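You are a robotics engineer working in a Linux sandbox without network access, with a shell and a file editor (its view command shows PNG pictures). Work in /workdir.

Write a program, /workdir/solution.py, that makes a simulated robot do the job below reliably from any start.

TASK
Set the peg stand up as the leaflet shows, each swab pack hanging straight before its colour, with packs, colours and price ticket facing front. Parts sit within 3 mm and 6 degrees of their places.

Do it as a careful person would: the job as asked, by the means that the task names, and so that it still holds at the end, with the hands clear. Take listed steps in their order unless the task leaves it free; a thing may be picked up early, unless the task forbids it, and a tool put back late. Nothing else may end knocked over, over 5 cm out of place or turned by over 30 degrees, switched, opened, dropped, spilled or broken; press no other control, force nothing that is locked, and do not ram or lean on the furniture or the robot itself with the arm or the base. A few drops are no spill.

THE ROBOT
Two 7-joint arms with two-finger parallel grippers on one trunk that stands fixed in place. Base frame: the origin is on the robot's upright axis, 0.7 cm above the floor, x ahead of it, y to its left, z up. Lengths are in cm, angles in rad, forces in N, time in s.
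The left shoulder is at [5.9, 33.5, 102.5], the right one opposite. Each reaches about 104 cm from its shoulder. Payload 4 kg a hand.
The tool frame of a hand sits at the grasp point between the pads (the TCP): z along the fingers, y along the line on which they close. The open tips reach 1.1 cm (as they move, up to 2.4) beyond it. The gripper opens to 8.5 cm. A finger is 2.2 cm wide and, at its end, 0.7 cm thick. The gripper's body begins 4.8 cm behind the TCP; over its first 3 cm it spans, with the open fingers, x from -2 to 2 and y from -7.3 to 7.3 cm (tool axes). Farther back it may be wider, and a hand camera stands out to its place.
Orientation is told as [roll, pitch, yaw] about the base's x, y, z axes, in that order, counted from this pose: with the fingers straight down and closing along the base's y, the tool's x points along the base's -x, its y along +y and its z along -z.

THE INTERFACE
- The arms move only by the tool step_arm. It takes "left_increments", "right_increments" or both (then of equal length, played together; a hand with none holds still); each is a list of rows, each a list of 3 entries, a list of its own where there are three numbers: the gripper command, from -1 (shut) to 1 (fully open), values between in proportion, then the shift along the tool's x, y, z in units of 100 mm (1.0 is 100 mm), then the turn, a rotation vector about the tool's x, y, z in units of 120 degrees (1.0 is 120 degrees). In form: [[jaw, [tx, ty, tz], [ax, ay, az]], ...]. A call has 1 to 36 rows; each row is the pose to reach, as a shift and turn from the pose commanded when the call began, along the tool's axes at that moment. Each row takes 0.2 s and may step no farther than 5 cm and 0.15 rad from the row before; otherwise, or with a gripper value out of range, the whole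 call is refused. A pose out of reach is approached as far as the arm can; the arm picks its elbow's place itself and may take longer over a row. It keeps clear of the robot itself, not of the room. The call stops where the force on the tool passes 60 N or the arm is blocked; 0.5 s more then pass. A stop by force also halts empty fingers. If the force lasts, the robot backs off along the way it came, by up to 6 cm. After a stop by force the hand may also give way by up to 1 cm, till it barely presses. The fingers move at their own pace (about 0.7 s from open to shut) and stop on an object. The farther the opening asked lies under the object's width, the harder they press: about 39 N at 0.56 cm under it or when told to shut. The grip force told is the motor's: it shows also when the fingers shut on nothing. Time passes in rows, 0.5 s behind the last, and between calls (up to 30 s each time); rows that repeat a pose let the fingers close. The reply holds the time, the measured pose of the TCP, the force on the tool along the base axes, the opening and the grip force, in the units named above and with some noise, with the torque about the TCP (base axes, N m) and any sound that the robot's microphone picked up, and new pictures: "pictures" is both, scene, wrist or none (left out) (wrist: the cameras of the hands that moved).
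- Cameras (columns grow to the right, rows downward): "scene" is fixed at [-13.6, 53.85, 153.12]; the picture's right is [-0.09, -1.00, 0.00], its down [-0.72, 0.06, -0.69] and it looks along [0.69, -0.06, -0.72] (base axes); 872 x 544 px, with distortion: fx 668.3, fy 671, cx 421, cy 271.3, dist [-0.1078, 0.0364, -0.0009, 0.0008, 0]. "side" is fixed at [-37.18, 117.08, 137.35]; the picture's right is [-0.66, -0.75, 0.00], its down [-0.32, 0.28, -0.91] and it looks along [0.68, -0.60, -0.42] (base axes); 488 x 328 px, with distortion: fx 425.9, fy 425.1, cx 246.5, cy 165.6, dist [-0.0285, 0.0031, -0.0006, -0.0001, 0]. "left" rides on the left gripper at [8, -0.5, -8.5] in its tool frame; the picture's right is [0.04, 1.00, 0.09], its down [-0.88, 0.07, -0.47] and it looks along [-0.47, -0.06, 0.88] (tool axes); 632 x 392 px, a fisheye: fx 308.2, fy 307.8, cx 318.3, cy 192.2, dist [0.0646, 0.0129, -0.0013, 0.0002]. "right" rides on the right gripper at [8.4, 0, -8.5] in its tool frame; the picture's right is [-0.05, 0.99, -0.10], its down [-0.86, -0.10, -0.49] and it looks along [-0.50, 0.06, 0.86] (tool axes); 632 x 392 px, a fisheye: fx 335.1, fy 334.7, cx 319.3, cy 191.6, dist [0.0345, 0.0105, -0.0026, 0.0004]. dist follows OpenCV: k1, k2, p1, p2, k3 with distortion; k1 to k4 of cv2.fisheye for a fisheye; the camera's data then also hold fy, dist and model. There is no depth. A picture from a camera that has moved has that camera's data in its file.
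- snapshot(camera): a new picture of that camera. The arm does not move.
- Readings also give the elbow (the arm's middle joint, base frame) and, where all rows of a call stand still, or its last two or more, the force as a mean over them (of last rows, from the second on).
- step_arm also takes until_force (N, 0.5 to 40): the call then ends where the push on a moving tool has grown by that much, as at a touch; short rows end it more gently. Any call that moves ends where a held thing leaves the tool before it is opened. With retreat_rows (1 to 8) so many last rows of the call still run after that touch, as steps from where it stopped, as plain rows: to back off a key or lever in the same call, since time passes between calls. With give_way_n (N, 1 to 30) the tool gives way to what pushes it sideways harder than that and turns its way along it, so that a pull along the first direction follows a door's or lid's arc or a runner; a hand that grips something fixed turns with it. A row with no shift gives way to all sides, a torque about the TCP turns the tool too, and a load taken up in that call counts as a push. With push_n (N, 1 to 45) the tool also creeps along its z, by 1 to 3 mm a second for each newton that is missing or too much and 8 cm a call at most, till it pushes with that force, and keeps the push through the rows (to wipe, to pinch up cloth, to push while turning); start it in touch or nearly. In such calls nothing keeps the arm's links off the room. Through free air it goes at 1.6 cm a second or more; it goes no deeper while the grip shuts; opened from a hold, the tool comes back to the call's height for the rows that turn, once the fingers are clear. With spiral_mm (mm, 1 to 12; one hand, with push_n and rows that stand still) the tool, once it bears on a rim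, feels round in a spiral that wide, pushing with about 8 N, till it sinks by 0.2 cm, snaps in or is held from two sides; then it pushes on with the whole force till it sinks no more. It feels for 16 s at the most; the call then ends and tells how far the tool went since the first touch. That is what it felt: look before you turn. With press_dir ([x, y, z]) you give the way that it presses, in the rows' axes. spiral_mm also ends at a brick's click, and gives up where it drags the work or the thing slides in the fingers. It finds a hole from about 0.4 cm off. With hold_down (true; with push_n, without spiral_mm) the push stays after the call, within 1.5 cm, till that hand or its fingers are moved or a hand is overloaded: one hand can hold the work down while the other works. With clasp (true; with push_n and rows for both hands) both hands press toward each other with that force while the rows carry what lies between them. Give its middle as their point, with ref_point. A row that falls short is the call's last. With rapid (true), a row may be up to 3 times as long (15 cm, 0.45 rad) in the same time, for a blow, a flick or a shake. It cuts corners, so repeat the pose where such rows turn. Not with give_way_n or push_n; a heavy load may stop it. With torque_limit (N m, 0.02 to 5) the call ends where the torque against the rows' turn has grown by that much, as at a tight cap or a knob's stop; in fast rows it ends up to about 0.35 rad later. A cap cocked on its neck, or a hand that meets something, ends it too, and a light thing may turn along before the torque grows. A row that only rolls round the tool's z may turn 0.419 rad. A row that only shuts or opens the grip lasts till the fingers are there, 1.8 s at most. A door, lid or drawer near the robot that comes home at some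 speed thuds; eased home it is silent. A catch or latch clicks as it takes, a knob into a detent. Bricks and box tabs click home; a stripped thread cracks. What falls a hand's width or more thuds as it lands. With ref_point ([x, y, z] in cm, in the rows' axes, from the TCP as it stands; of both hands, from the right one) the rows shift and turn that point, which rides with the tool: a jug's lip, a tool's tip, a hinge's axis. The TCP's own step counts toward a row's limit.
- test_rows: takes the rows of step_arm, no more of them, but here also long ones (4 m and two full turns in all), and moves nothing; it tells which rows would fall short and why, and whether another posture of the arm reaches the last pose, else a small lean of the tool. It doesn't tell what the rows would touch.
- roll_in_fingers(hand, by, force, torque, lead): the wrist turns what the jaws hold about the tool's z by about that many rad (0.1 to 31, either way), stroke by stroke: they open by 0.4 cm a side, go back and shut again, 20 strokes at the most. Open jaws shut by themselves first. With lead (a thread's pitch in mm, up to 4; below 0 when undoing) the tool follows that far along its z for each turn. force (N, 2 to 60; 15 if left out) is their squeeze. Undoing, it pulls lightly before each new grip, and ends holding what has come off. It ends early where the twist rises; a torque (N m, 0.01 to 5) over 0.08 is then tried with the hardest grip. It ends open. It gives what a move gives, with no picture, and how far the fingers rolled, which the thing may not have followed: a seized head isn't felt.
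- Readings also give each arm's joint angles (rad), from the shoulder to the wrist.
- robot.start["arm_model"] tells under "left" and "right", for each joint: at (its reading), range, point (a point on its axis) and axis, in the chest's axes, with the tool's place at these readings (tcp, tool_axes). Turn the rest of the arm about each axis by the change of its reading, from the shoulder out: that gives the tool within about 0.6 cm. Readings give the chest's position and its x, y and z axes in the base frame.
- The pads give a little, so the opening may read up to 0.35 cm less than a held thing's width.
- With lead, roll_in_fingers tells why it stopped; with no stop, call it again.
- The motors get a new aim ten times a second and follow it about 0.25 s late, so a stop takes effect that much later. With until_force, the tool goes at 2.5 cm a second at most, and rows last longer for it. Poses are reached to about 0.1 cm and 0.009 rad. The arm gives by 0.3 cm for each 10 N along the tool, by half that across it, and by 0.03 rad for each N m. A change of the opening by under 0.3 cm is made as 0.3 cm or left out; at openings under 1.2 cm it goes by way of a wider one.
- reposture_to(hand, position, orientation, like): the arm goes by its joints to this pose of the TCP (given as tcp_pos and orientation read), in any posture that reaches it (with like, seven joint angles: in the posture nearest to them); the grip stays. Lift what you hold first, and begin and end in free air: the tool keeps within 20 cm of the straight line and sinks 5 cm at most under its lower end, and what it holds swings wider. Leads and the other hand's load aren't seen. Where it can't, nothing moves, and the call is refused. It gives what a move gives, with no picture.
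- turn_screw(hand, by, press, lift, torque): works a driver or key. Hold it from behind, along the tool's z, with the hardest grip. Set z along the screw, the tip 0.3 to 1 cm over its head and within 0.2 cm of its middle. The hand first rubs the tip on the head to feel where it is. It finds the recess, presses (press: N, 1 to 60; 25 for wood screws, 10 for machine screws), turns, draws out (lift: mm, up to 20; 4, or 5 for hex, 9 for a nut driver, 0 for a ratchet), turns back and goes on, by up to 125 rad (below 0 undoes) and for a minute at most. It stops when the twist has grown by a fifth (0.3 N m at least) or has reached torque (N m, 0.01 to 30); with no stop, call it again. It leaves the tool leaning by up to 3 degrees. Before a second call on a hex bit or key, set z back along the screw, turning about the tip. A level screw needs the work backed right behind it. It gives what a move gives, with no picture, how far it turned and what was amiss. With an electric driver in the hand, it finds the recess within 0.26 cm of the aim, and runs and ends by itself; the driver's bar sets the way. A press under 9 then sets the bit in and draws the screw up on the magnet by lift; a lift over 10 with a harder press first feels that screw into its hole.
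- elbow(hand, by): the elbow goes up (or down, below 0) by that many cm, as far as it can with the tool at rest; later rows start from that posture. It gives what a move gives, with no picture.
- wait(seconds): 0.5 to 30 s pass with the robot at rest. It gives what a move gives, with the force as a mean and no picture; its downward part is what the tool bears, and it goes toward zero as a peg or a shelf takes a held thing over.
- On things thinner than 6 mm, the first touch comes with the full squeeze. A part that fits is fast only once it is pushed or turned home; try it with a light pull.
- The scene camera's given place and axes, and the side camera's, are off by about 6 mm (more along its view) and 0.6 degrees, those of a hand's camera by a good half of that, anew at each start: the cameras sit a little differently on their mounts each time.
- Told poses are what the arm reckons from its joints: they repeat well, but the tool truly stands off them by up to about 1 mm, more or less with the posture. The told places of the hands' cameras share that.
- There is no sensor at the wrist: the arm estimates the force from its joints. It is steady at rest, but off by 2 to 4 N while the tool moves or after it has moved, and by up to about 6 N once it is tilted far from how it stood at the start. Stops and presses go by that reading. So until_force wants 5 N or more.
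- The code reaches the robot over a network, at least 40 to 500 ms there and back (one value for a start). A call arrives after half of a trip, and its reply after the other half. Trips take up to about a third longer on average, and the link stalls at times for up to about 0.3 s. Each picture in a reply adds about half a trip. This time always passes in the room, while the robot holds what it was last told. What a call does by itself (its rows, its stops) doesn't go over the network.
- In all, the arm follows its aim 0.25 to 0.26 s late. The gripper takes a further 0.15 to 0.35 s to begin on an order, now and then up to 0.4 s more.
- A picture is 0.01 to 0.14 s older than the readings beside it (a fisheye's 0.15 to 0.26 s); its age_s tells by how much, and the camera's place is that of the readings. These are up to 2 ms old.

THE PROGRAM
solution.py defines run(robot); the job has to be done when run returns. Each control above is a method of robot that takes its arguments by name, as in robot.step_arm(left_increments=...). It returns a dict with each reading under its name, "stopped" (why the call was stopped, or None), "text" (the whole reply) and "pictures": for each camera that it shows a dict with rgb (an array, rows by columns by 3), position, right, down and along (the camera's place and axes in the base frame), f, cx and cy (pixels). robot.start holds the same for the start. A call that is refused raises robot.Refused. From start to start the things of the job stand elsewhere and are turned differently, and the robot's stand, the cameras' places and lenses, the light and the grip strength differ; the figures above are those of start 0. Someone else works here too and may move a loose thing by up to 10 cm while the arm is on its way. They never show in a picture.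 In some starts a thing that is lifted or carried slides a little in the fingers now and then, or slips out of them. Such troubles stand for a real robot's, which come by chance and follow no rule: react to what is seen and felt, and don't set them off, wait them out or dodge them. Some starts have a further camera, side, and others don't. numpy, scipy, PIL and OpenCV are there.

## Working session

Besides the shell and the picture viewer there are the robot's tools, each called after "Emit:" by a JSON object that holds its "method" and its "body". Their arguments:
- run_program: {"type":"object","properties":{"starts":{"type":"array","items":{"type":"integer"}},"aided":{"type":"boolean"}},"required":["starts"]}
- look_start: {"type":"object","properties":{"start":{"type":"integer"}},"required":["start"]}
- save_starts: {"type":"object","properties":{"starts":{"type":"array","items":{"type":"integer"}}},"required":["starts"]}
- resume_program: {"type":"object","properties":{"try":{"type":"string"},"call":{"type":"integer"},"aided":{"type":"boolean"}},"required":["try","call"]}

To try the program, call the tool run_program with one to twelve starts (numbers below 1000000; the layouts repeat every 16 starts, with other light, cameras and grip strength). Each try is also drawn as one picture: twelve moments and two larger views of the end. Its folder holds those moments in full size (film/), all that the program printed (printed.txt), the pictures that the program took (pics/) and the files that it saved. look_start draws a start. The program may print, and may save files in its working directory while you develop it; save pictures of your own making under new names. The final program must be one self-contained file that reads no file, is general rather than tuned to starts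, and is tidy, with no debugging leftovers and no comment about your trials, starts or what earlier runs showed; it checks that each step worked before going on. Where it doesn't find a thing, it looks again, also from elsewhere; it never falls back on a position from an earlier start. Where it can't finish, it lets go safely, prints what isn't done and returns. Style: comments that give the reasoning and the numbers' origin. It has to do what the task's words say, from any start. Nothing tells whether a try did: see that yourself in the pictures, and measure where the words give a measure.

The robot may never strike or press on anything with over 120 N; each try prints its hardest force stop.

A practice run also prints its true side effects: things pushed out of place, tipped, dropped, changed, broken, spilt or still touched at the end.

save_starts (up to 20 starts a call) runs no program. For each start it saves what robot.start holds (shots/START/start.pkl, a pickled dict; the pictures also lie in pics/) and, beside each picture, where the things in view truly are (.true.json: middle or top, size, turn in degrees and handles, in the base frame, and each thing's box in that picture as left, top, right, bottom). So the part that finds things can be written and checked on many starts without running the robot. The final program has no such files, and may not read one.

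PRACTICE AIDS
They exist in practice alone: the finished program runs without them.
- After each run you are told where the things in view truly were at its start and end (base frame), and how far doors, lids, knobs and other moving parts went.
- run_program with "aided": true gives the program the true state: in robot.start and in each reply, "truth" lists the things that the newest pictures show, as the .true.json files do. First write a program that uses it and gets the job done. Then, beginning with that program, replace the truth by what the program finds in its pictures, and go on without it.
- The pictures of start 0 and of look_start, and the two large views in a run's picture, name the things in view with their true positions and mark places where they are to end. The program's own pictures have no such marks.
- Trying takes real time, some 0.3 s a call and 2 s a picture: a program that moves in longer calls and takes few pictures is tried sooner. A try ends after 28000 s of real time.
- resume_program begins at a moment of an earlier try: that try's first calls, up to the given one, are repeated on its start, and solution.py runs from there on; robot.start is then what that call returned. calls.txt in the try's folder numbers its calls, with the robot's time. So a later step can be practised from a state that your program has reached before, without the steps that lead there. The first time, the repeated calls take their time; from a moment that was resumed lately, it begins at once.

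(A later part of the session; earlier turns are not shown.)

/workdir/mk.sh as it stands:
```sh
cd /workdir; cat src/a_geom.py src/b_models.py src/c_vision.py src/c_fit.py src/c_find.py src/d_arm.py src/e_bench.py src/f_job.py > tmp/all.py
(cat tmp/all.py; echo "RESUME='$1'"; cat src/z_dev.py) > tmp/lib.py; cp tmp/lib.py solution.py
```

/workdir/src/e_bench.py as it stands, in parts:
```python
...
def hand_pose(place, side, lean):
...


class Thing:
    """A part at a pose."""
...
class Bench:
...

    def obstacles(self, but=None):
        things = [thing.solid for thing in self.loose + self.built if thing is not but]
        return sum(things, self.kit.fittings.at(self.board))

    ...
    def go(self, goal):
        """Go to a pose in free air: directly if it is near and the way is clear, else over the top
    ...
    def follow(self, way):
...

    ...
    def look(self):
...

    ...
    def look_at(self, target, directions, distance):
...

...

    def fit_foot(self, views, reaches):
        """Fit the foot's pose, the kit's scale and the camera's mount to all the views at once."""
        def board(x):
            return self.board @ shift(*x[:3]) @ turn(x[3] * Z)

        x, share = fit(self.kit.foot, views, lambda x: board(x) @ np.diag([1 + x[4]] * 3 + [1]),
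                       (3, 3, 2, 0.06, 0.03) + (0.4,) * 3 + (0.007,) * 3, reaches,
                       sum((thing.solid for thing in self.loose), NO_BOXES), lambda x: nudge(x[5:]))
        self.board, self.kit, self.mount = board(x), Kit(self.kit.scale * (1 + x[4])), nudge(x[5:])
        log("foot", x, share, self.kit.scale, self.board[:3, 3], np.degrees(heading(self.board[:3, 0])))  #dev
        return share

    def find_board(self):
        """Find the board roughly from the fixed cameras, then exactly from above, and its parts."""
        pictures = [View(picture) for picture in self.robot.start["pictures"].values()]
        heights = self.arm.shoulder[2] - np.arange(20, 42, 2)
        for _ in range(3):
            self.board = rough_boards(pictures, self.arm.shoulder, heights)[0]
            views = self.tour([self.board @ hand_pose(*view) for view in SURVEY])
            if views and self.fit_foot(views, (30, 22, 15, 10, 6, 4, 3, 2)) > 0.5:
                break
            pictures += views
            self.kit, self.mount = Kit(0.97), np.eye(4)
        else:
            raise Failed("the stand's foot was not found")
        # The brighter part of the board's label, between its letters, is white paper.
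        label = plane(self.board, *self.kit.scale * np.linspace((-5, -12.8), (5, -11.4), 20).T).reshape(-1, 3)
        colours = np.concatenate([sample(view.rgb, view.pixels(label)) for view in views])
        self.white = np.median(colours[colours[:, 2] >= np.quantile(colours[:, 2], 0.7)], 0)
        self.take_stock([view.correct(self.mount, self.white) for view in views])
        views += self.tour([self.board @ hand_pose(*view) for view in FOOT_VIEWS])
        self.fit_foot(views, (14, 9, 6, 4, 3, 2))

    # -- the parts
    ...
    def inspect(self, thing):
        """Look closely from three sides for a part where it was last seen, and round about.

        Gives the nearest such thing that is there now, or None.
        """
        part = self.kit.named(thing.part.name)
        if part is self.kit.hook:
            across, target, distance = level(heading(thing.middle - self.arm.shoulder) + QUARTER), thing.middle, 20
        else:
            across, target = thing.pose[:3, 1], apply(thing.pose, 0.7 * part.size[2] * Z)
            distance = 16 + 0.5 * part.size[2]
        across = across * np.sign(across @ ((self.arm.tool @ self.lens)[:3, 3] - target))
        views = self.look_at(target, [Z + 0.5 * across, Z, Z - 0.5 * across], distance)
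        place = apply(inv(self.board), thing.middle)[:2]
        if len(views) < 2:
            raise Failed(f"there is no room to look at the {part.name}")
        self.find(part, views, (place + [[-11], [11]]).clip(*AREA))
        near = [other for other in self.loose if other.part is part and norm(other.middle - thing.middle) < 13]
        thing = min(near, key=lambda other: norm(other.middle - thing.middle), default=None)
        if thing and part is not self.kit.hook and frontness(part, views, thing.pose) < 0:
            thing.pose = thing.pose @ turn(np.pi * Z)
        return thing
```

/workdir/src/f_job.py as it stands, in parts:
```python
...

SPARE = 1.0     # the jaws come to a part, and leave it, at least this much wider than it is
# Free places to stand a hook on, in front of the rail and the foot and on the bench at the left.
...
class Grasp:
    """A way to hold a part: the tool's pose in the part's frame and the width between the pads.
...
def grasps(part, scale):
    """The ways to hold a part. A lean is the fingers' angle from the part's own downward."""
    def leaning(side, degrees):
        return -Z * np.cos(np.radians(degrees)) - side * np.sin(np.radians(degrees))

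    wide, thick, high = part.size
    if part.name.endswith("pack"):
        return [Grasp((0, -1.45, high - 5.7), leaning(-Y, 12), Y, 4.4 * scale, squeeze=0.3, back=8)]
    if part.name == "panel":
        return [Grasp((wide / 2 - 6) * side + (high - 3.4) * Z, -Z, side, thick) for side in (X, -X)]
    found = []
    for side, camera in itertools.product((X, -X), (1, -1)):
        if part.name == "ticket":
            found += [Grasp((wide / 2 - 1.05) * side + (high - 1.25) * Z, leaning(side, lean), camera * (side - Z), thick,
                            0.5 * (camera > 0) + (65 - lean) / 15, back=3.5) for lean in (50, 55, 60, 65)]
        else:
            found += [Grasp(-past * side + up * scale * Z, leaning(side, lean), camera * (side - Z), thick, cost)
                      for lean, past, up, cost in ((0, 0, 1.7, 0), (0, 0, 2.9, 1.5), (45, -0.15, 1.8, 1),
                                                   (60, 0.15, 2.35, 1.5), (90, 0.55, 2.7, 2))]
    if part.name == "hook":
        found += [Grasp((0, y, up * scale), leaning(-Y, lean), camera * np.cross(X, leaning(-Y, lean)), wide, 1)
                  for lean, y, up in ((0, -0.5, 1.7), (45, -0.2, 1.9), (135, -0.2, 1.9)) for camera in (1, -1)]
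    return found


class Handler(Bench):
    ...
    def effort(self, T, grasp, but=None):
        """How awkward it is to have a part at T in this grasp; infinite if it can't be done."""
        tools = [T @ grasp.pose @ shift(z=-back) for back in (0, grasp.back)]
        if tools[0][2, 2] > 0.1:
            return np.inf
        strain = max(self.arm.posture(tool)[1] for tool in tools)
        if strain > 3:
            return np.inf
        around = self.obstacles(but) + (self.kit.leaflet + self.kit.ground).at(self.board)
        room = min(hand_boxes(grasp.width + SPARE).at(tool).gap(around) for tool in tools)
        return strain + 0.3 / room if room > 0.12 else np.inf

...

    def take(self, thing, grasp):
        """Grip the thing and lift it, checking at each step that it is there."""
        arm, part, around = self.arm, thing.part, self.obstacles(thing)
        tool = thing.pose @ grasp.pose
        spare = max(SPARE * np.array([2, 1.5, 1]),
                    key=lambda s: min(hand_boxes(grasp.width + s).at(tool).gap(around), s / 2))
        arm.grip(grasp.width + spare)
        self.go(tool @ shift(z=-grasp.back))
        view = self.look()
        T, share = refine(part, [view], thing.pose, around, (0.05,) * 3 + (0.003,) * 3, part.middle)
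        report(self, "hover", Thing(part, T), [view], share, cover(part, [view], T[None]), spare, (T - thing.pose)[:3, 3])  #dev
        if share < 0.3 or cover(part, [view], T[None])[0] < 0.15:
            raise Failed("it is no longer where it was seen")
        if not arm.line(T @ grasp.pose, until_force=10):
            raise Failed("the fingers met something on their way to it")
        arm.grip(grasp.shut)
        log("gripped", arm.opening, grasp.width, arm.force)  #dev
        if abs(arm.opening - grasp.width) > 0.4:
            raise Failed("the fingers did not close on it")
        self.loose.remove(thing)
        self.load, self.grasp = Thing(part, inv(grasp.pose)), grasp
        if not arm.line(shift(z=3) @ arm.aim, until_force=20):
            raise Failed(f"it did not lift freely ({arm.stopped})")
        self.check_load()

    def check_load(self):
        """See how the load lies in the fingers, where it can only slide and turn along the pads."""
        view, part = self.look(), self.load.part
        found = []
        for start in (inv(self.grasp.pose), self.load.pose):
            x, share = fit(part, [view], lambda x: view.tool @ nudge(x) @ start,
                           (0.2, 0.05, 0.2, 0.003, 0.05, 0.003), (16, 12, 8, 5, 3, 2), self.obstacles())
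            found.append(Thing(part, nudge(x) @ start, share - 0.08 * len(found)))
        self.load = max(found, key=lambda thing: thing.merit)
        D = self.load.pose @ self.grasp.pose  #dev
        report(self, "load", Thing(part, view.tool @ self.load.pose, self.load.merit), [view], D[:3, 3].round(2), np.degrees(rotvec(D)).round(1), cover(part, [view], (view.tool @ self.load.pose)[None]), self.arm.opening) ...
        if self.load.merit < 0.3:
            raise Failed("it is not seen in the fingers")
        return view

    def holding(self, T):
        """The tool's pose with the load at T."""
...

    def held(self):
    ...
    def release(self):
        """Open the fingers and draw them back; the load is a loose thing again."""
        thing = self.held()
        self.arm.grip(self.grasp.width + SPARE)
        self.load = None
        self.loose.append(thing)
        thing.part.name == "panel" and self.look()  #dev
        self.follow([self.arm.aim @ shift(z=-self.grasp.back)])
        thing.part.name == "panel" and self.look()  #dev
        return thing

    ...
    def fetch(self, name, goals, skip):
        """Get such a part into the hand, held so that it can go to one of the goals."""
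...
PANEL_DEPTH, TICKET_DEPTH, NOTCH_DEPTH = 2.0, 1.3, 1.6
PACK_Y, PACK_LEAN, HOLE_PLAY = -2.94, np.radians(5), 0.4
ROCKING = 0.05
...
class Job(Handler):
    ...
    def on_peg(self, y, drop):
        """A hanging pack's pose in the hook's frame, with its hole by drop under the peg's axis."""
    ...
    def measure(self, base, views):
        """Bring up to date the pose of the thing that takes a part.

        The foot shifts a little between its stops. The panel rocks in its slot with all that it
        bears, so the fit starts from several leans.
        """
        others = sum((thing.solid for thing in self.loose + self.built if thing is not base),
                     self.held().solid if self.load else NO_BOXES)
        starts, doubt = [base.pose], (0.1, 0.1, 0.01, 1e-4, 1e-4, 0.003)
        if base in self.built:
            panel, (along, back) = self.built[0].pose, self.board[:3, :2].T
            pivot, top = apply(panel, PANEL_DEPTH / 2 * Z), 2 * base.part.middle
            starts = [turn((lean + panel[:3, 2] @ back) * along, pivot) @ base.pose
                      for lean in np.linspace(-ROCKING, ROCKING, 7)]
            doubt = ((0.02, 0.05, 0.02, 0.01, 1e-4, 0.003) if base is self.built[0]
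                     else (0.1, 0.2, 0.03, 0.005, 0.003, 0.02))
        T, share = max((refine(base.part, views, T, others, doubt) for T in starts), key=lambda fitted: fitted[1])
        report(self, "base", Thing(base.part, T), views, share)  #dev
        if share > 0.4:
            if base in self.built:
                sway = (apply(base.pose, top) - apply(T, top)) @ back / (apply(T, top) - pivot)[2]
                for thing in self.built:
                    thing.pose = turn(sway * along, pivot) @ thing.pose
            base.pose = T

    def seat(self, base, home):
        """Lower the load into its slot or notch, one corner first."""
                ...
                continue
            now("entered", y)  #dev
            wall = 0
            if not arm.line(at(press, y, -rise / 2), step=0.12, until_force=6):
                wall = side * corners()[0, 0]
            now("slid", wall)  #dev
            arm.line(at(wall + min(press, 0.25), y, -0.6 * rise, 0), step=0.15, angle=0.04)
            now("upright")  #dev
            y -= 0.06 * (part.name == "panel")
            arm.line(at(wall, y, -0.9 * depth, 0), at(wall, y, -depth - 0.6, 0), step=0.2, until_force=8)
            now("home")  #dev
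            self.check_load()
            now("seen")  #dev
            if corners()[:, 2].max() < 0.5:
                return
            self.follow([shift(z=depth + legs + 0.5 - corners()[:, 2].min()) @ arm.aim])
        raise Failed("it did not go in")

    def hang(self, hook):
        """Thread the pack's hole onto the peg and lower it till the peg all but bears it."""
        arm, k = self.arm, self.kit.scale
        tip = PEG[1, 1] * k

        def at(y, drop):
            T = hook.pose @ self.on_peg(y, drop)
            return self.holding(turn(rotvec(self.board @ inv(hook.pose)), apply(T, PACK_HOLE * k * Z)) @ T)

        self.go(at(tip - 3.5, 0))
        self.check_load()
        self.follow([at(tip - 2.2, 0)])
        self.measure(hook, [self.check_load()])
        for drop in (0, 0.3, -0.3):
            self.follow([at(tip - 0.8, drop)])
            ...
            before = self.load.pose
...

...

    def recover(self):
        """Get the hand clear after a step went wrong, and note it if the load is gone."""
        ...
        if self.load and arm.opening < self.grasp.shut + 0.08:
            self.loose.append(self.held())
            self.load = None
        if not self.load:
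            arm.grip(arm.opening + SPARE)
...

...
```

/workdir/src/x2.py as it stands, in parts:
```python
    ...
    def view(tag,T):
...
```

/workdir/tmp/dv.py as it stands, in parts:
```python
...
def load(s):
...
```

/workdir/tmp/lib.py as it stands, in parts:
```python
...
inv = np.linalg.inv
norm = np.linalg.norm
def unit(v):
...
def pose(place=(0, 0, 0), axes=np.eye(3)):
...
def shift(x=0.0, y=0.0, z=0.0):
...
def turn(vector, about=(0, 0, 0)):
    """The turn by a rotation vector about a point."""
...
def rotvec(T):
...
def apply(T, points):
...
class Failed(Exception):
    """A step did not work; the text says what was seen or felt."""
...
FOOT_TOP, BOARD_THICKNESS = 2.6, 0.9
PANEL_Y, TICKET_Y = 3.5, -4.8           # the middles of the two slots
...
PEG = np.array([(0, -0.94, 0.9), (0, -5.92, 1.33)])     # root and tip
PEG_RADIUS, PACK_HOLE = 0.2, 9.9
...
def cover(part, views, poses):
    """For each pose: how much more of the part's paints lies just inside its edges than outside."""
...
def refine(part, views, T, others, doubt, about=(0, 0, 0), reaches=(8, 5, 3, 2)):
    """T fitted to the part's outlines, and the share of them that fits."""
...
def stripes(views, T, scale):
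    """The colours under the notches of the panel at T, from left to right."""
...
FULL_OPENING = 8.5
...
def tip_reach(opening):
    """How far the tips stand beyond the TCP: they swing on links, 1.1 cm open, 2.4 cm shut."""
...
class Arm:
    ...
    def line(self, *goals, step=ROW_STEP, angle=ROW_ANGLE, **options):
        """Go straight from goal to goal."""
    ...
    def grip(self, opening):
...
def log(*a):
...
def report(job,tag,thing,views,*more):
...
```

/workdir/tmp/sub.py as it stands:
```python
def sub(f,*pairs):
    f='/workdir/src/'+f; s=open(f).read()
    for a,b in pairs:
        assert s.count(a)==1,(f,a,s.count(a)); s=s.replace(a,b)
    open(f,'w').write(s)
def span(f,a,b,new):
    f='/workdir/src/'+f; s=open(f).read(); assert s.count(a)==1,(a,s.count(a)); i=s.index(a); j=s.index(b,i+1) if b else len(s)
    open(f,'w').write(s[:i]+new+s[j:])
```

View /workdir/tmp/a.jpg

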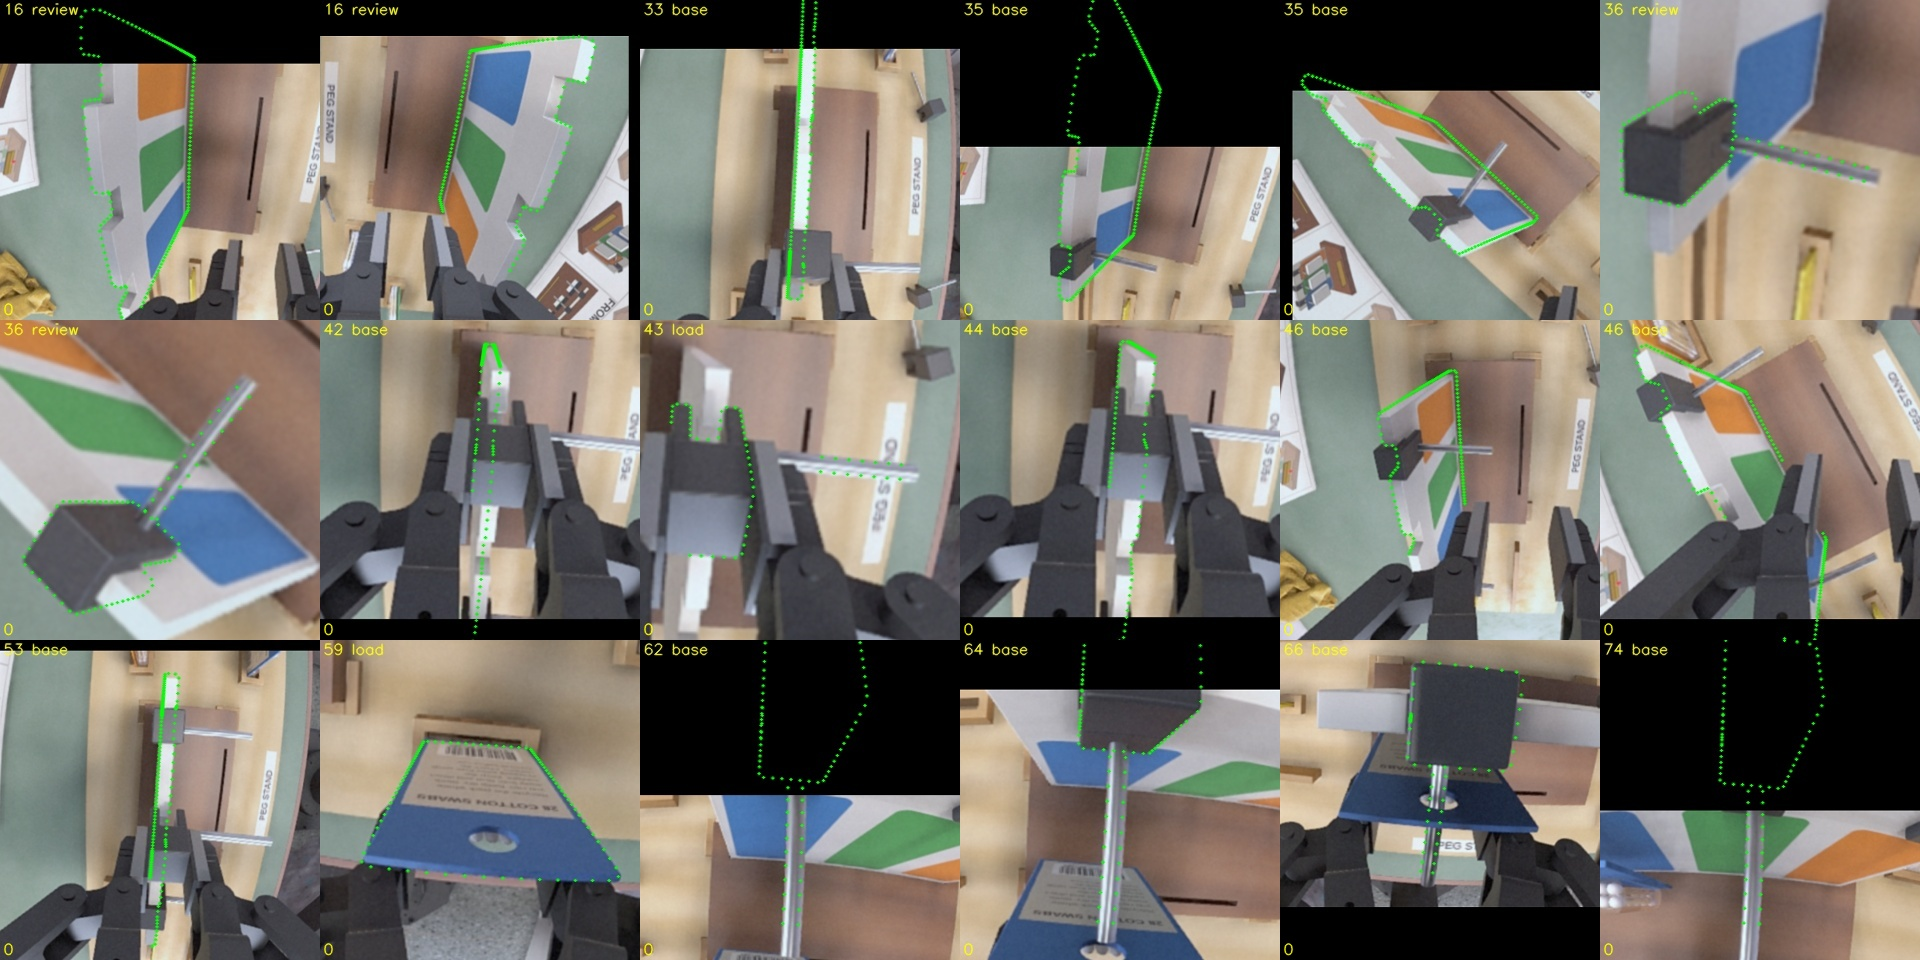

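```bash
cd /workdir && grep -n "=====\|chosen\|left the tool\|gripped\|blocked\|repost" runs/013_start5/dbg.txt | cut -c1-200 | head -24; grep -B3 -A5 "left the tool; the commanded pose is now the measured one \[" runs/013_start5/dbg.txt | cut -c1-220; for s in 0 2 5 6; do echo start $s; grep " load " runs/013_start$s/dbg.txt | sed -E 's/.*load ([a-z]+)( pack)? m[0-9.]+ \[[^]]*\] \[[^]]*\] \[ *([-0-9.]+) +[-0-9.]+ +([-0-9.]+) *\] \[ *[-0-9.]+ +([-0-9.]+).*/\1 \3,\4,\5/' | awk '{if($1!=p)printf "\n  %s:",$1; p=$1; printf " %s",$2}'; echo; done; python tmp/crops.py '013_start2' '^(8[2-9]|90) '
```

```text
12:[23 45s] ===== panel 0
18:[29 53s] chosen 0 0.333 None
20:[34 63s] gripped 0.77 0.745 [0.3 0.3 0.4]
39:[56 99s] ===== hook 0
43:[62 116s] chosen 14 4.868 None
45:[67 130s] gripped 1.76 1.752 [-0.5 -1.1  0.3]
60:[87 175s] ===== hook 0
64:[94 189s] chosen 15 0.771 None
66:[99 200s] gripped 1.76 1.752 [ 0.5 -0.4  2.4]
80:[118 230s] ===== hook 0
84:[127 250s] chosen 10 0.9 None
86:[132 264s] gripped 1.76 1.752 [ 0.1 -1.8  0.3]
88:[135 267s]    >> stopped in row 4 (left hand): the held thing left the tool; the commanded pose is now the measured one []
89:[135 267s] TROUBLE hook the arm was stopped on its way (stopped in row 4 (left hand): the held thing left the tool; the commanded pose is now the measured one)
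90:[137 270s] ===== hook 1
100:[164 329s] chosen 10 0.809 None
102:[169 342s] gripped 1.76 1.752 [-1.7  0.  -1.6]
114:[187 377s] reposture [-1.312  0.785 -1.04   1.422  0.138  1.307  1.621] [-0.89   0.564 -0.2    1.441 -0.383  1.372  2.08 ] True
118:[190 382s] ===== blue pack 0
124:[197 394s] chosen 0 0.757 None
126:[202 407s] gripped 4.03 4.1 [-1.3  0.6  0.3]
140:[221 434s] ===== blue pack 1
150:[268 524s] ===== blue pack 2
[130 258s] #36 hover hook m1.00 [ 0.94 10.42  0.02] [  0.2   1.2 -97.1] 0.741 [0.534] 2.0 [-0.038 -0.038  0.015] ERR [-0.11  0.1   0.05] yaw -148/-148.0 tilt 1/0
[132 264s] gripped 1.76 1.752 [ 0.1 -1.8  0.3]
[134 266s] #37 load hook m0.55 [ 0.84 10.3   2.77] [ -0.7   0.4 -97. ] [-0.07  0.01  0.22] [-0.  -1.2  0.1] [0.581] 1.76 ERR [-0.07  0.03 -0.2 ] yaw -148/-147.0 tilt 1/0
[135 267s]    >> stopped in row 4 (left hand): the held thing left the tool; the commanded pose is now the measured one []
[135 267s] TROUBLE hook the arm was stopped on its way (stopped in row 4 (left hand): the held thing left the tool; the commanded pose is now the measured one)
[137 270s] ===== hook 1
[143 279s] #38 found hook m0.55 [ 0.72 10.98  0.12] [ -0.    0.8 -91. ] 0.938 [0.55, 0.41, 0.11] ERR [-0.03  0.04  0.15] yaw -142/-142.0 tilt 1/0
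[156 307s] #39 found blue pack m0.12 [17.7  -7.05 -0.02] [  -0.    -0.4 -179.8] 0.643 [0.12, 0.12] ERR [-0.01  1.42 -0.08] yaw 130/-51.0 tilt 0/0
[156 307s] #40 found green pack m0.11 [28.61 -0.15 -0.01] [  -0.1   -1.  -179.3] 0.767 [0.11] ERR [ 0.08  1.32 -0.06] yaw 130/-51.0 tilt 1/0
start 0

  panel: 0.06,0.08,-0. 0.1,0.02,0.1 0.12,-0.05,-0. 0.11,0.06,-0.9
  hook: 0.05,0.35,-1. 0.1,0.05,1.5 0.04,0.07,2.5 0.03,0.09,2. 0.03,0.16,2.2 -0.11,0.18,-2.3 -0.13,0.11,-1.6 -0.09,0.18,-4.1 -0.11,0.1,-2.8 -0.05,0.17,-2.9 0.04,0.03,1. -0.05,-0.11,1.9 0.14,0.02,-0.2 0.16,0.27,-1.7
  blue: -0.12,0.14,-0.2 -0.13,0.18,-0.3 -0.13,0.18,-0.3 -0.14,0.18,-0.2 -0.17,0.21,-0.8
  green: -0.18,0.23,-0.4 -0.17,0.19,-0.5 -0.16,0.21,-0.4 -0.16,0.21,-0.1 -0.2,0.2,-0.9
start 2

  panel: -0.01,-0.,0. -0.01,-0.04,-0.1 -0.04,0.07,-0.1 -0.01,0.01,-1.1
  hook: -0.12,0.06,1.9 -0.1,0.12,2. -0.19,0.23,4.1 -0.31,0.27,3.8 -0.13,0.12,-1.7 -0.14,0.09,-1.3 -0.15,0.06,-1.8 -0.2,0.21,-2.9 0.07,0.26,-0.9 -0.,0.24,-1.2 -0.,0.28,-2.2 0.03,0.32,-2.6
  blue: 0.03,0.38,0.9 0.03,0.39,0.9 0.01,0.4,1. -0.02,0.36,1. 0.02,0.33,0.4
  green: 0.04,0.34,0.2 0.02,0.3,0.2 0.01,0.32,0.2 0.03,0.33,0.2 0.01,0.29,-0.2
  orange: 0.06,0.26,-0.2 0.02,0.31,-0.1 0.04,0.33,-0. 0.11,0.26,-0.1 0.05,0.3,-0.3
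  ticket: -0.09,-0.05,1.8 -0.04,-0.07,-1.9 -0.07,-0.03,-1.1 -0.05,0.,-1.1 -0.05,0.,-0.9 -0.06,-0.03,-1. -0.07,-0.03,-0.7
start 5

  panel: 0.06,0.03,0.2 0.01,-0.04,0.1 0.03,-0.08,0.2 0.05,-0.03,-1.4
  hook: -0.19,0.11,1.1 -0.12,-0.02,1.6 -0.1,0.01,0.4 -0.14,-0.01,-0.1 0.04,0.18,-0.6 0.02,0.2,-1. -0.11,0.19,-3.8 -0.1,0.05,-1.5 -0.07,0.22,-1.2 0.02,0.03,-0.4 -0.13,0.,-3.3 -0.14,-0.01,-1.7 -0.19,0.06,-4.1
  blue: -0.09,0.19,-0.6 -0.07,0.2,-0.9 -0.11,0.19,-0.9 -0.12,0.16,-0.6 -0.12,0.21,-1.3
start 6

  panel: -0.01,0.07,-0.2 0.07,0.09,-0.1 0.03,0.05,-0.1 0.07,-0.03,-0.6
  hook: -0.03,0.05,-1.5 -0.03,0.07,1.9 0.03,0.08,2.1 0.01,0.06,2. 0.11,0.07,0.2 0.03,0.38,-0.3 -0.06,-0.04,3. -0.14,0.07,1.2 0.06,0.16,-0.7 -0.03,0.13,-1.5 -0.03,-0.,0. 0.01,-0.03,-0.1 0.,0.21,-2.4 -0.06,0.06,-1.8 0.01,0.18,-2.2 -0.04,0.26,-5.5
  blue: -0.13,0.17,0.3 -0.13,0.21,0.1 -0.14,0.21,0.3 -0.14,0.22,0.4 -0.16,0.18,-0.4
9
```

View /workdir/tmp/a.jpg

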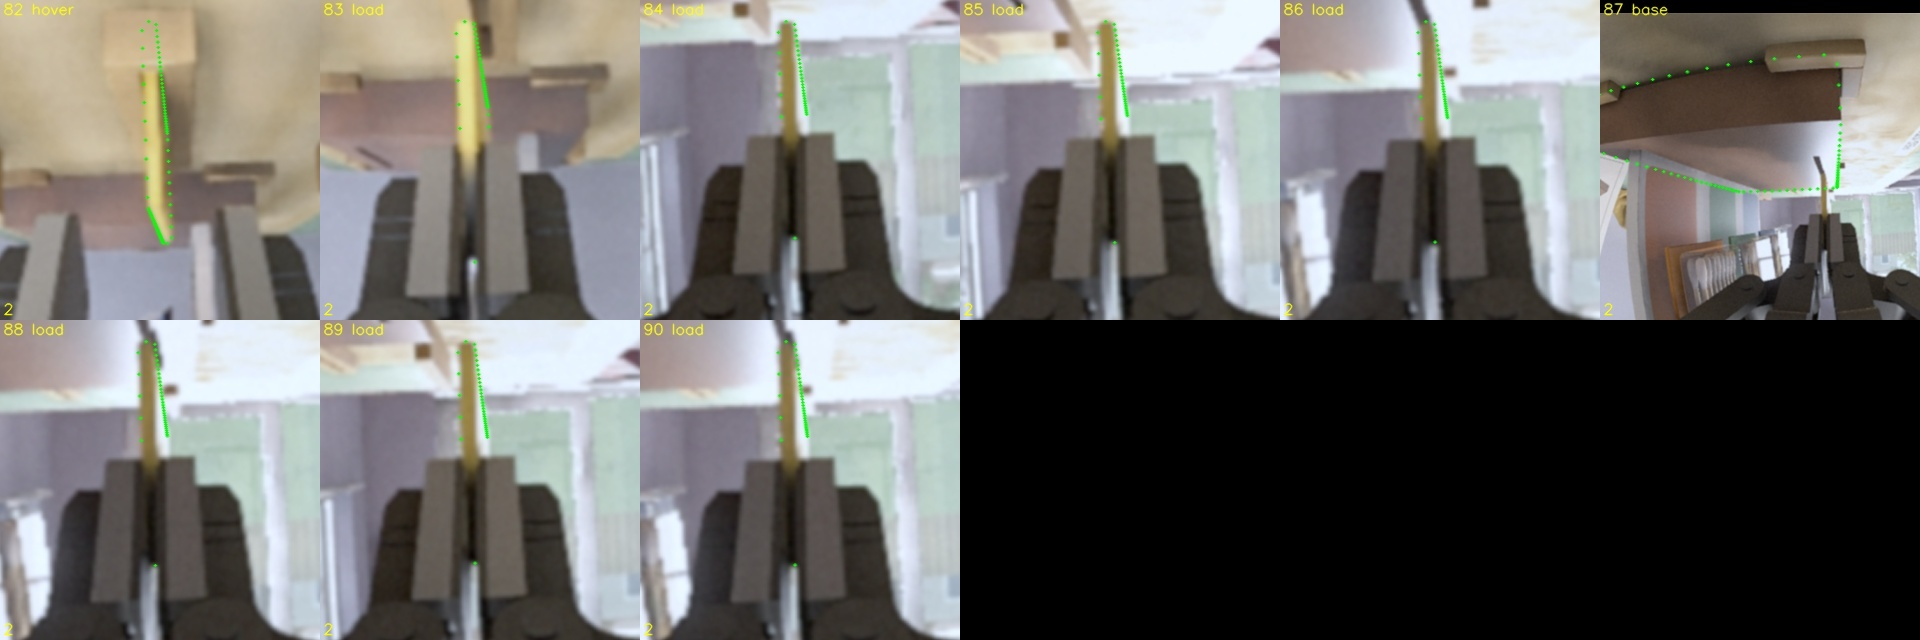

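```bash
cd /workdir/tmp && cat > e1.py <<'EOF'
from sub import *
sub('e_bench.py',
("def fit_foot(self, views, reaches):","def fit_foot(self, views, reaches, rise):"),
("(3, 3, 2, 0.06, 0.03)","(3, 3, rise, 0.06, 0.03)"),
("(30, 22, 15, 10, 6, 4, 3, 2)) > 0.5","(30, 22, 15, 10, 6, 4, 3, 2), 2) > 0.5"),
("""        self.fit_foot(views, (14, 9, 6, 4, 3, 2))
""","""        self.fit_foot(views, (14, 9, 6, 4, 3, 2), 2)
        if self.touch_foot():
            self.fit_foot(views, (14, 9, 6, 4, 3, 2), 0.01)

    def touch_foot(self):
        \"\"\"Feel the foot's height: pictures can hardly tell it from the camera's shift along its view.\"\"\"
        arm = self.arm
        touch = self.board @ hand_pose((FOOT_TOP * self.kit.scale + tip_reach(0)) * Z, 90, 0)
        self.go(shift(z=6) @ touch)
        arm.grip(0)
        self.follow([shift(z=1.2) @ touch])
        felt = not arm.line(shift(z=-0.9) @ touch, step=0.1, until_force=6)
        log("touch", felt, arm.tool[2, 3] - touch[2, 3], arm.force)  #dev
        if felt:
            # The arm gives by 0.03 cm for each newton that is left.
            self.board = shift(z=arm.tool[2, 3] - touch[2, 3]) @ self.board
        self.follow([shift(z=6) @ touch])
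        arm.grip(FULL_OPENING)
        return felt
"""),
("""        near = [other for other in self.loose if other.part is part and norm(other.middle - thing.middle) < 13]
        thing = min(near, key=lambda other: norm(other.middle - thing.middle), default=None)
""","""        near = [other for other in self.loose if other.part is part and norm((other.middle - target)[:2]) < 13]
        thing = min(near, key=lambda other: norm(other.middle - target), default=None)
"""))
sub('f_job.py',
("""            found += [Grasp((wide / 2 - 1.05) * side + (high - 1.25) * Z, leaning(side, lean), camera * (side - Z), thick,
                            0.5 * (camera > 0) + (65 - lean) / 15, back=3.5) for lean in (50, 55, 60, 65)]
        else:
            found += [Grasp(-past * side + up * scale * Z, leaning(side, lean), camera * (side - Z), thick, cost)
                      for lean, past, up, cost in ((0, 0, 1.7, 0), (0, 0, 2.9, 1.5), (45, -0.15, 1.8, 1),
                                                   (60, 0.15, 2.35, 1.5), (90, 0.55, 2.7, 2))]
    if part.name == "hook":
        found += [Grasp((0, y, up * scale), leaning(-Y, lean), camera * np.cross(X, leaning(-Y, lean)), wide, 1)
                  for lean, y, up in ((0, -0.5, 1.7), (45, -0.2, 1.9), (135, -0.2, 1.9)) for camera in (1, -1)]
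    return found
""","""@@"""),
("""    found = []
    for side, camera in itertools.product((X, -X), (1, -1)):
        if part.name == "ticket":
@@""","""    if part.name == "ticket":
        return [Grasp((wide / 2 - 1.05) * side + (high - 1.25) * Z, leaning(side, lean), Z, thick,
                      (65 - lean) / 15, back=3.5) for side in (X, -X) for lean in (50, 55, 60, 65)]
    by_faces = [Grasp(-past * side + up * scale * Z, leaning(side, lean), camera * (side - Z), thick, cost)
                for side in (X, -X) for camera in (1, -1)
                for lean, past, up, cost in ((0, 0, 1.7, 0), (0, 0, 2.9, 1.5), (45, -0.15, 1.8, 1),
                                             (60, 0.15, 2.35, 1.5), (90, 0.55, 2.7, 2))]
    by_sides = [Grasp((0, y, up * scale), leaning(-Y, lean), camera * np.cross(X, leaning(-Y, lean)), wide, 1)
                for lean, y, up in ((0, -0.5, 1.7), (45, -0.2, 1.9), (135, -0.2, 1.9)) for camera in (1, -1)]
    return by_faces + by_sides
"""),
("def take(self, thing, grasp):","def take(self, thing, grasp, lift=3.0):"),
("arm.line(shift(z=3) @ arm.aim, until_force=20)","arm.line(shift(z=lift) @ arm.aim, until_force=20)"),
("spare = max(SPARE * np.array([2, 1.5, 1]),","spare = max((2.0, 1.5, 1.1, SPARE),"),
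("SPARE = 1.0 ","SPARE = 0.8 "),
("if self.load.merit < 0.3:","if self.load.merit < 0.2:"),
("""        thing = self.held()
        self.arm.grip(""","""        thing = self.held()
        "pack" in thing.part.name and self.look()  #dev
        self.arm.grip("""),
("""        thing.part.name == "panel" and self.look()  #dev
        self.follow([self.arm.aim @ shift(z=-self.grasp.back)])
        thing.part.name == "panel" and self.look()  #dev
""","""        "pack" in thing.part.name and self.look()  #dev
        self.follow([self.arm.aim @ shift(z=-self.grasp.back)])
"""),
("""        around = self.obstacles(but) + (self.kit.leaflet + self.kit.ground).at(self.board)
        room = min(hand""","""        # Packs hang so close together that there is no choice about the room between them.
        packs = self.built[4:] if but and but.part.name.endswith("pack") else []
        around = self.obstacles(but, *packs) + (self.kit.leaflet + self.kit.ground).at(self.board)
        room = min(hand"""),
("""            panel, (along, back) = self.built[0].pose, self.board[:3, :2].T
""","""            others += self.kit.foot.boxes.at(self.board)
            panel, (along, back) = self.built[0].pose, self.board[:3, :2].T
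"""),
("""            starts = [turn((lean + panel[:3, 2] @ back) * along, pivot) @ base.pose
                      for lean in np.linspace(-ROCKING, ROCKING, 7)]
""","""            starts += [turn((lean + panel[:3, 2] @ back) * along, pivot) @ base.pose
                       for lean in np.linspace(-ROCKING, ROCKING, 7)]
"""),
("""        T, share = max((refine(base.part, views, T, others, doubt) for T in starts), key=lambda fitted: fitted[1])
""","""        fits = [refine(base.part, views, T, others, doubt) for T in starts]
        T, share = max(fits, key=lambda fitted: fitted[1] + 0.12 * (fitted is fits[0]))
"""),
("""            y -= 0.06 * (part.name == "panel")
""",""),
("self.loose.append(self.held())\n","self.loose.append(self.held())\n            self.loose[-1].pose[2, 3] = self.board[2, 3]\n"),
("PACK_Y, PACK_LEAN, HOLE_PLAY = -2.94,","PACK_Y, PACK_LEAN, HOLE_PLAY = -2.94 + 0.05,"),
)
sub('e_bench.py',("def obstacles(self, but=None):","def obstacles(self, *but):"),("if thing is not but]","if thing not in but]"),
("            # The arm gives by 0.03 cm for each newton that is left.\n",""))
span('f_job.py','    def hang(self, hook):','    def recover(self):','''    def square_up(self):
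        """Lean the panel back by the hook just seated, and bring it upright again.

        That levers its lower edge against the slot's front wall, so that the packs' weight finds
        no play in which to tip it forward.
        """
        k, (along, back) = self.kit.scale, self.board[:3, :2].T
        pivot = apply(self.board, (0, PANEL_Y * k, (FOOT_TOP - PANEL_DEPTH / 2) * k))
        lean = unit(self.held().middle - pivot) @ back
        self.arm.line(*[turn((lean - to) * along, pivot) @ self.arm.tool for to in (1.1 * ROCKING, 0.1 * ROCKING)],
                      step=0.15, angle=0.04)
        log("squared", lean, self.arm.force @ self.board[:3, :3])  #dev
        panel = self.built[0].pose
        for thing in self.built:
            thing.pose = turn((panel[:3, 2] @ back) * along, pivot) @ thing.pose

    def before_peg(self, hook, y, drop):
        """The tool's pose with the pack there on the hook's peg, square to the board."""
        T = hook.pose @ self.on_peg(y, drop)
        return turn(rotvec(self.board @ inv(hook.pose)), apply(T, PACK_HOLE * self.kit.scale * Z)) @ T

    def thread(self, hook):
        """Bring the pack's hole over the peg, as far as its place."""
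        k = self.kit.scale
        tip = PEG[1, 1] * k

        def at(y, drop):
            return self.holding(self.before_peg(hook, y, drop))

        self.go(at(tip - 3.5, 0))
        self.check_load()
        for drop in (0, 0.3, -0.3):
            self.follow([at(tip - 0.8, drop)])
            self.measure(hook, [self.check_load()])
            before = self.load.pose
            went = self.arm.line(at(tip - 0.4, drop), at(PACK_Y * k, drop), step=0.3, angle=0.04, until_force=6)
            log("thread", went, self.arm.force @ self.board[:3, :3])  #dev
            self.measure(hook, [self.check_load()])
            if went and norm(rotvec(inv(before) @ self.load.pose)) < 0.12:
                return
        self.follow([at(tip - 2, drop)])
        raise Failed("its hole did not go over the peg")

    def hang(self, hook):
        """Lower the threaded pack till the peg bears it."""
        k = self.kit.scale
        self.arm.line(*[self.holding(self.before_peg(hook, PACK_Y * k, drop)) for drop in (0.1, HOLE_PLAY * k + 0.1)],
                      step=0.15, angle=0.04)
        log("lowered", self.arm.force @ self.board[:3, :3])  #dev

    def review(self, thing, base, home):
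        """Look at a thing that was just let go; gives how far it is shifted and turned from its place."""
        part, pack = thing.part, thing.part.name.endswith("pack")
        anchor = PACK_HOLE * self.kit.scale * Z * pack
        target = apply(thing.pose, 0.8 * part.size[2] * Z)
        for aside, distance in ((0.45, 18), (0.2, 22)):
            # From the front a pack's edges are lost against its own colour on the panel.
            views = self.look_at(target, [self.board[:3, :3] @ (x, 0.05 if pack else -0.5, 1) for x in (aside, -aside)], distance)
            self.measure(base, views)
            place = self.before_peg(base, PACK_Y * self.kit.scale, HOLE_PLAY * self.kit.scale) if pack else base.pose @ home
            T, share = refine(part, views, place, self.obstacles(thing), (0.2, 0.3, 0.3, 0.03, 0.04, 0.08), anchor, (14, 10, 7, 5, 3, 2))
            if part.name == "panel":
                T, share = max([(T, share)] + [refine(part, views, place @ turn(lean * X), self.obstacles(thing), (0.2, 0.1, 0.3, 0.03, 0.04, 0.08))
                                               for lean in (-ROCKING, ROCKING)], key=lambda fitted: fitted[1])
            off = inv(place) @ T
            report(self, "review", Thing(part, T), views, share, cover(part, views, T[None]), (apply(off, anchor) - anchor).round(2), np.degrees(rotvec(off)).round(1))  #dev
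            if share > 0.4:
                thing.pose = T
                if part.name == "panel":
                    self.stripes = stripes(views, T, self.kit.scale)
                return apply(off, anchor) - anchor, rotvec(off)
        raise Failed("it is not seen at its place")

    def install(self, name, attempt):
        places, pack = self.places(name), name.endswith("pack")
        if not self.load:
            self.fetch(name, [base.pose @ home for base, home in places], attempt // 2)
        base, home = min(places, key=lambda place: self.effort(place[0].pose @ place[1], self.grasp))
        if pack:
            self.thread(base)
        for leeway in (1, 1.3, 1.7):
            if pack:
                self.hang(base)
            else:
                self.seat(base, home)
            if name == "hook":
                self.square_up()
            thing = self.release()
            shifted, turned = map(abs, self.review(thing, base, home))
            if (shifted[1] < 0.2 * leeway and turned[2] < 0.045 * leeway if pack else shifted[2] < 0.45) and turned.max() < 0.11:
                self.loose.remove(thing)
                self.built.append(thing)
                return
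            log("AGAIN")  #dev
            self.take(thing, self.grasp, 0.3 if pack else 4)
        raise Failed("it does not stay in its place")

''')
EOF
python e1.py; sh ../mk.sh; python t16.py | head -3
```

```text
0 | pa 0.3 g0 | ho 2.9 g1 | ho 1.7 g0 | ho 0.9 g0 | bl 0.6 g0 | gr 0.6 g0 | or 0.6 g0 | ti 4.4 g1 | [ 0.51  0.01 -0.09]
1 | pa 0.3 g0 | ho 1.0 g0 | ho 0.8 g0 | ho 1.0 g5 | bl 0.5 g0 | gr 0.6 g0 | or 0.6 g0 | ti 3.5 g1 | [ 0.48 -0.03 -0.13]
2 | pa 0.3 g0 | hoL 3.3 g12 | ho 1.9 g0 | ho 1.0 g0 | bl 0.7 g0 | gr 0.6 g0 | or 0.6 g0 | ti 3.6 g1 | [ 0.47 -0.04 -0.14]
```

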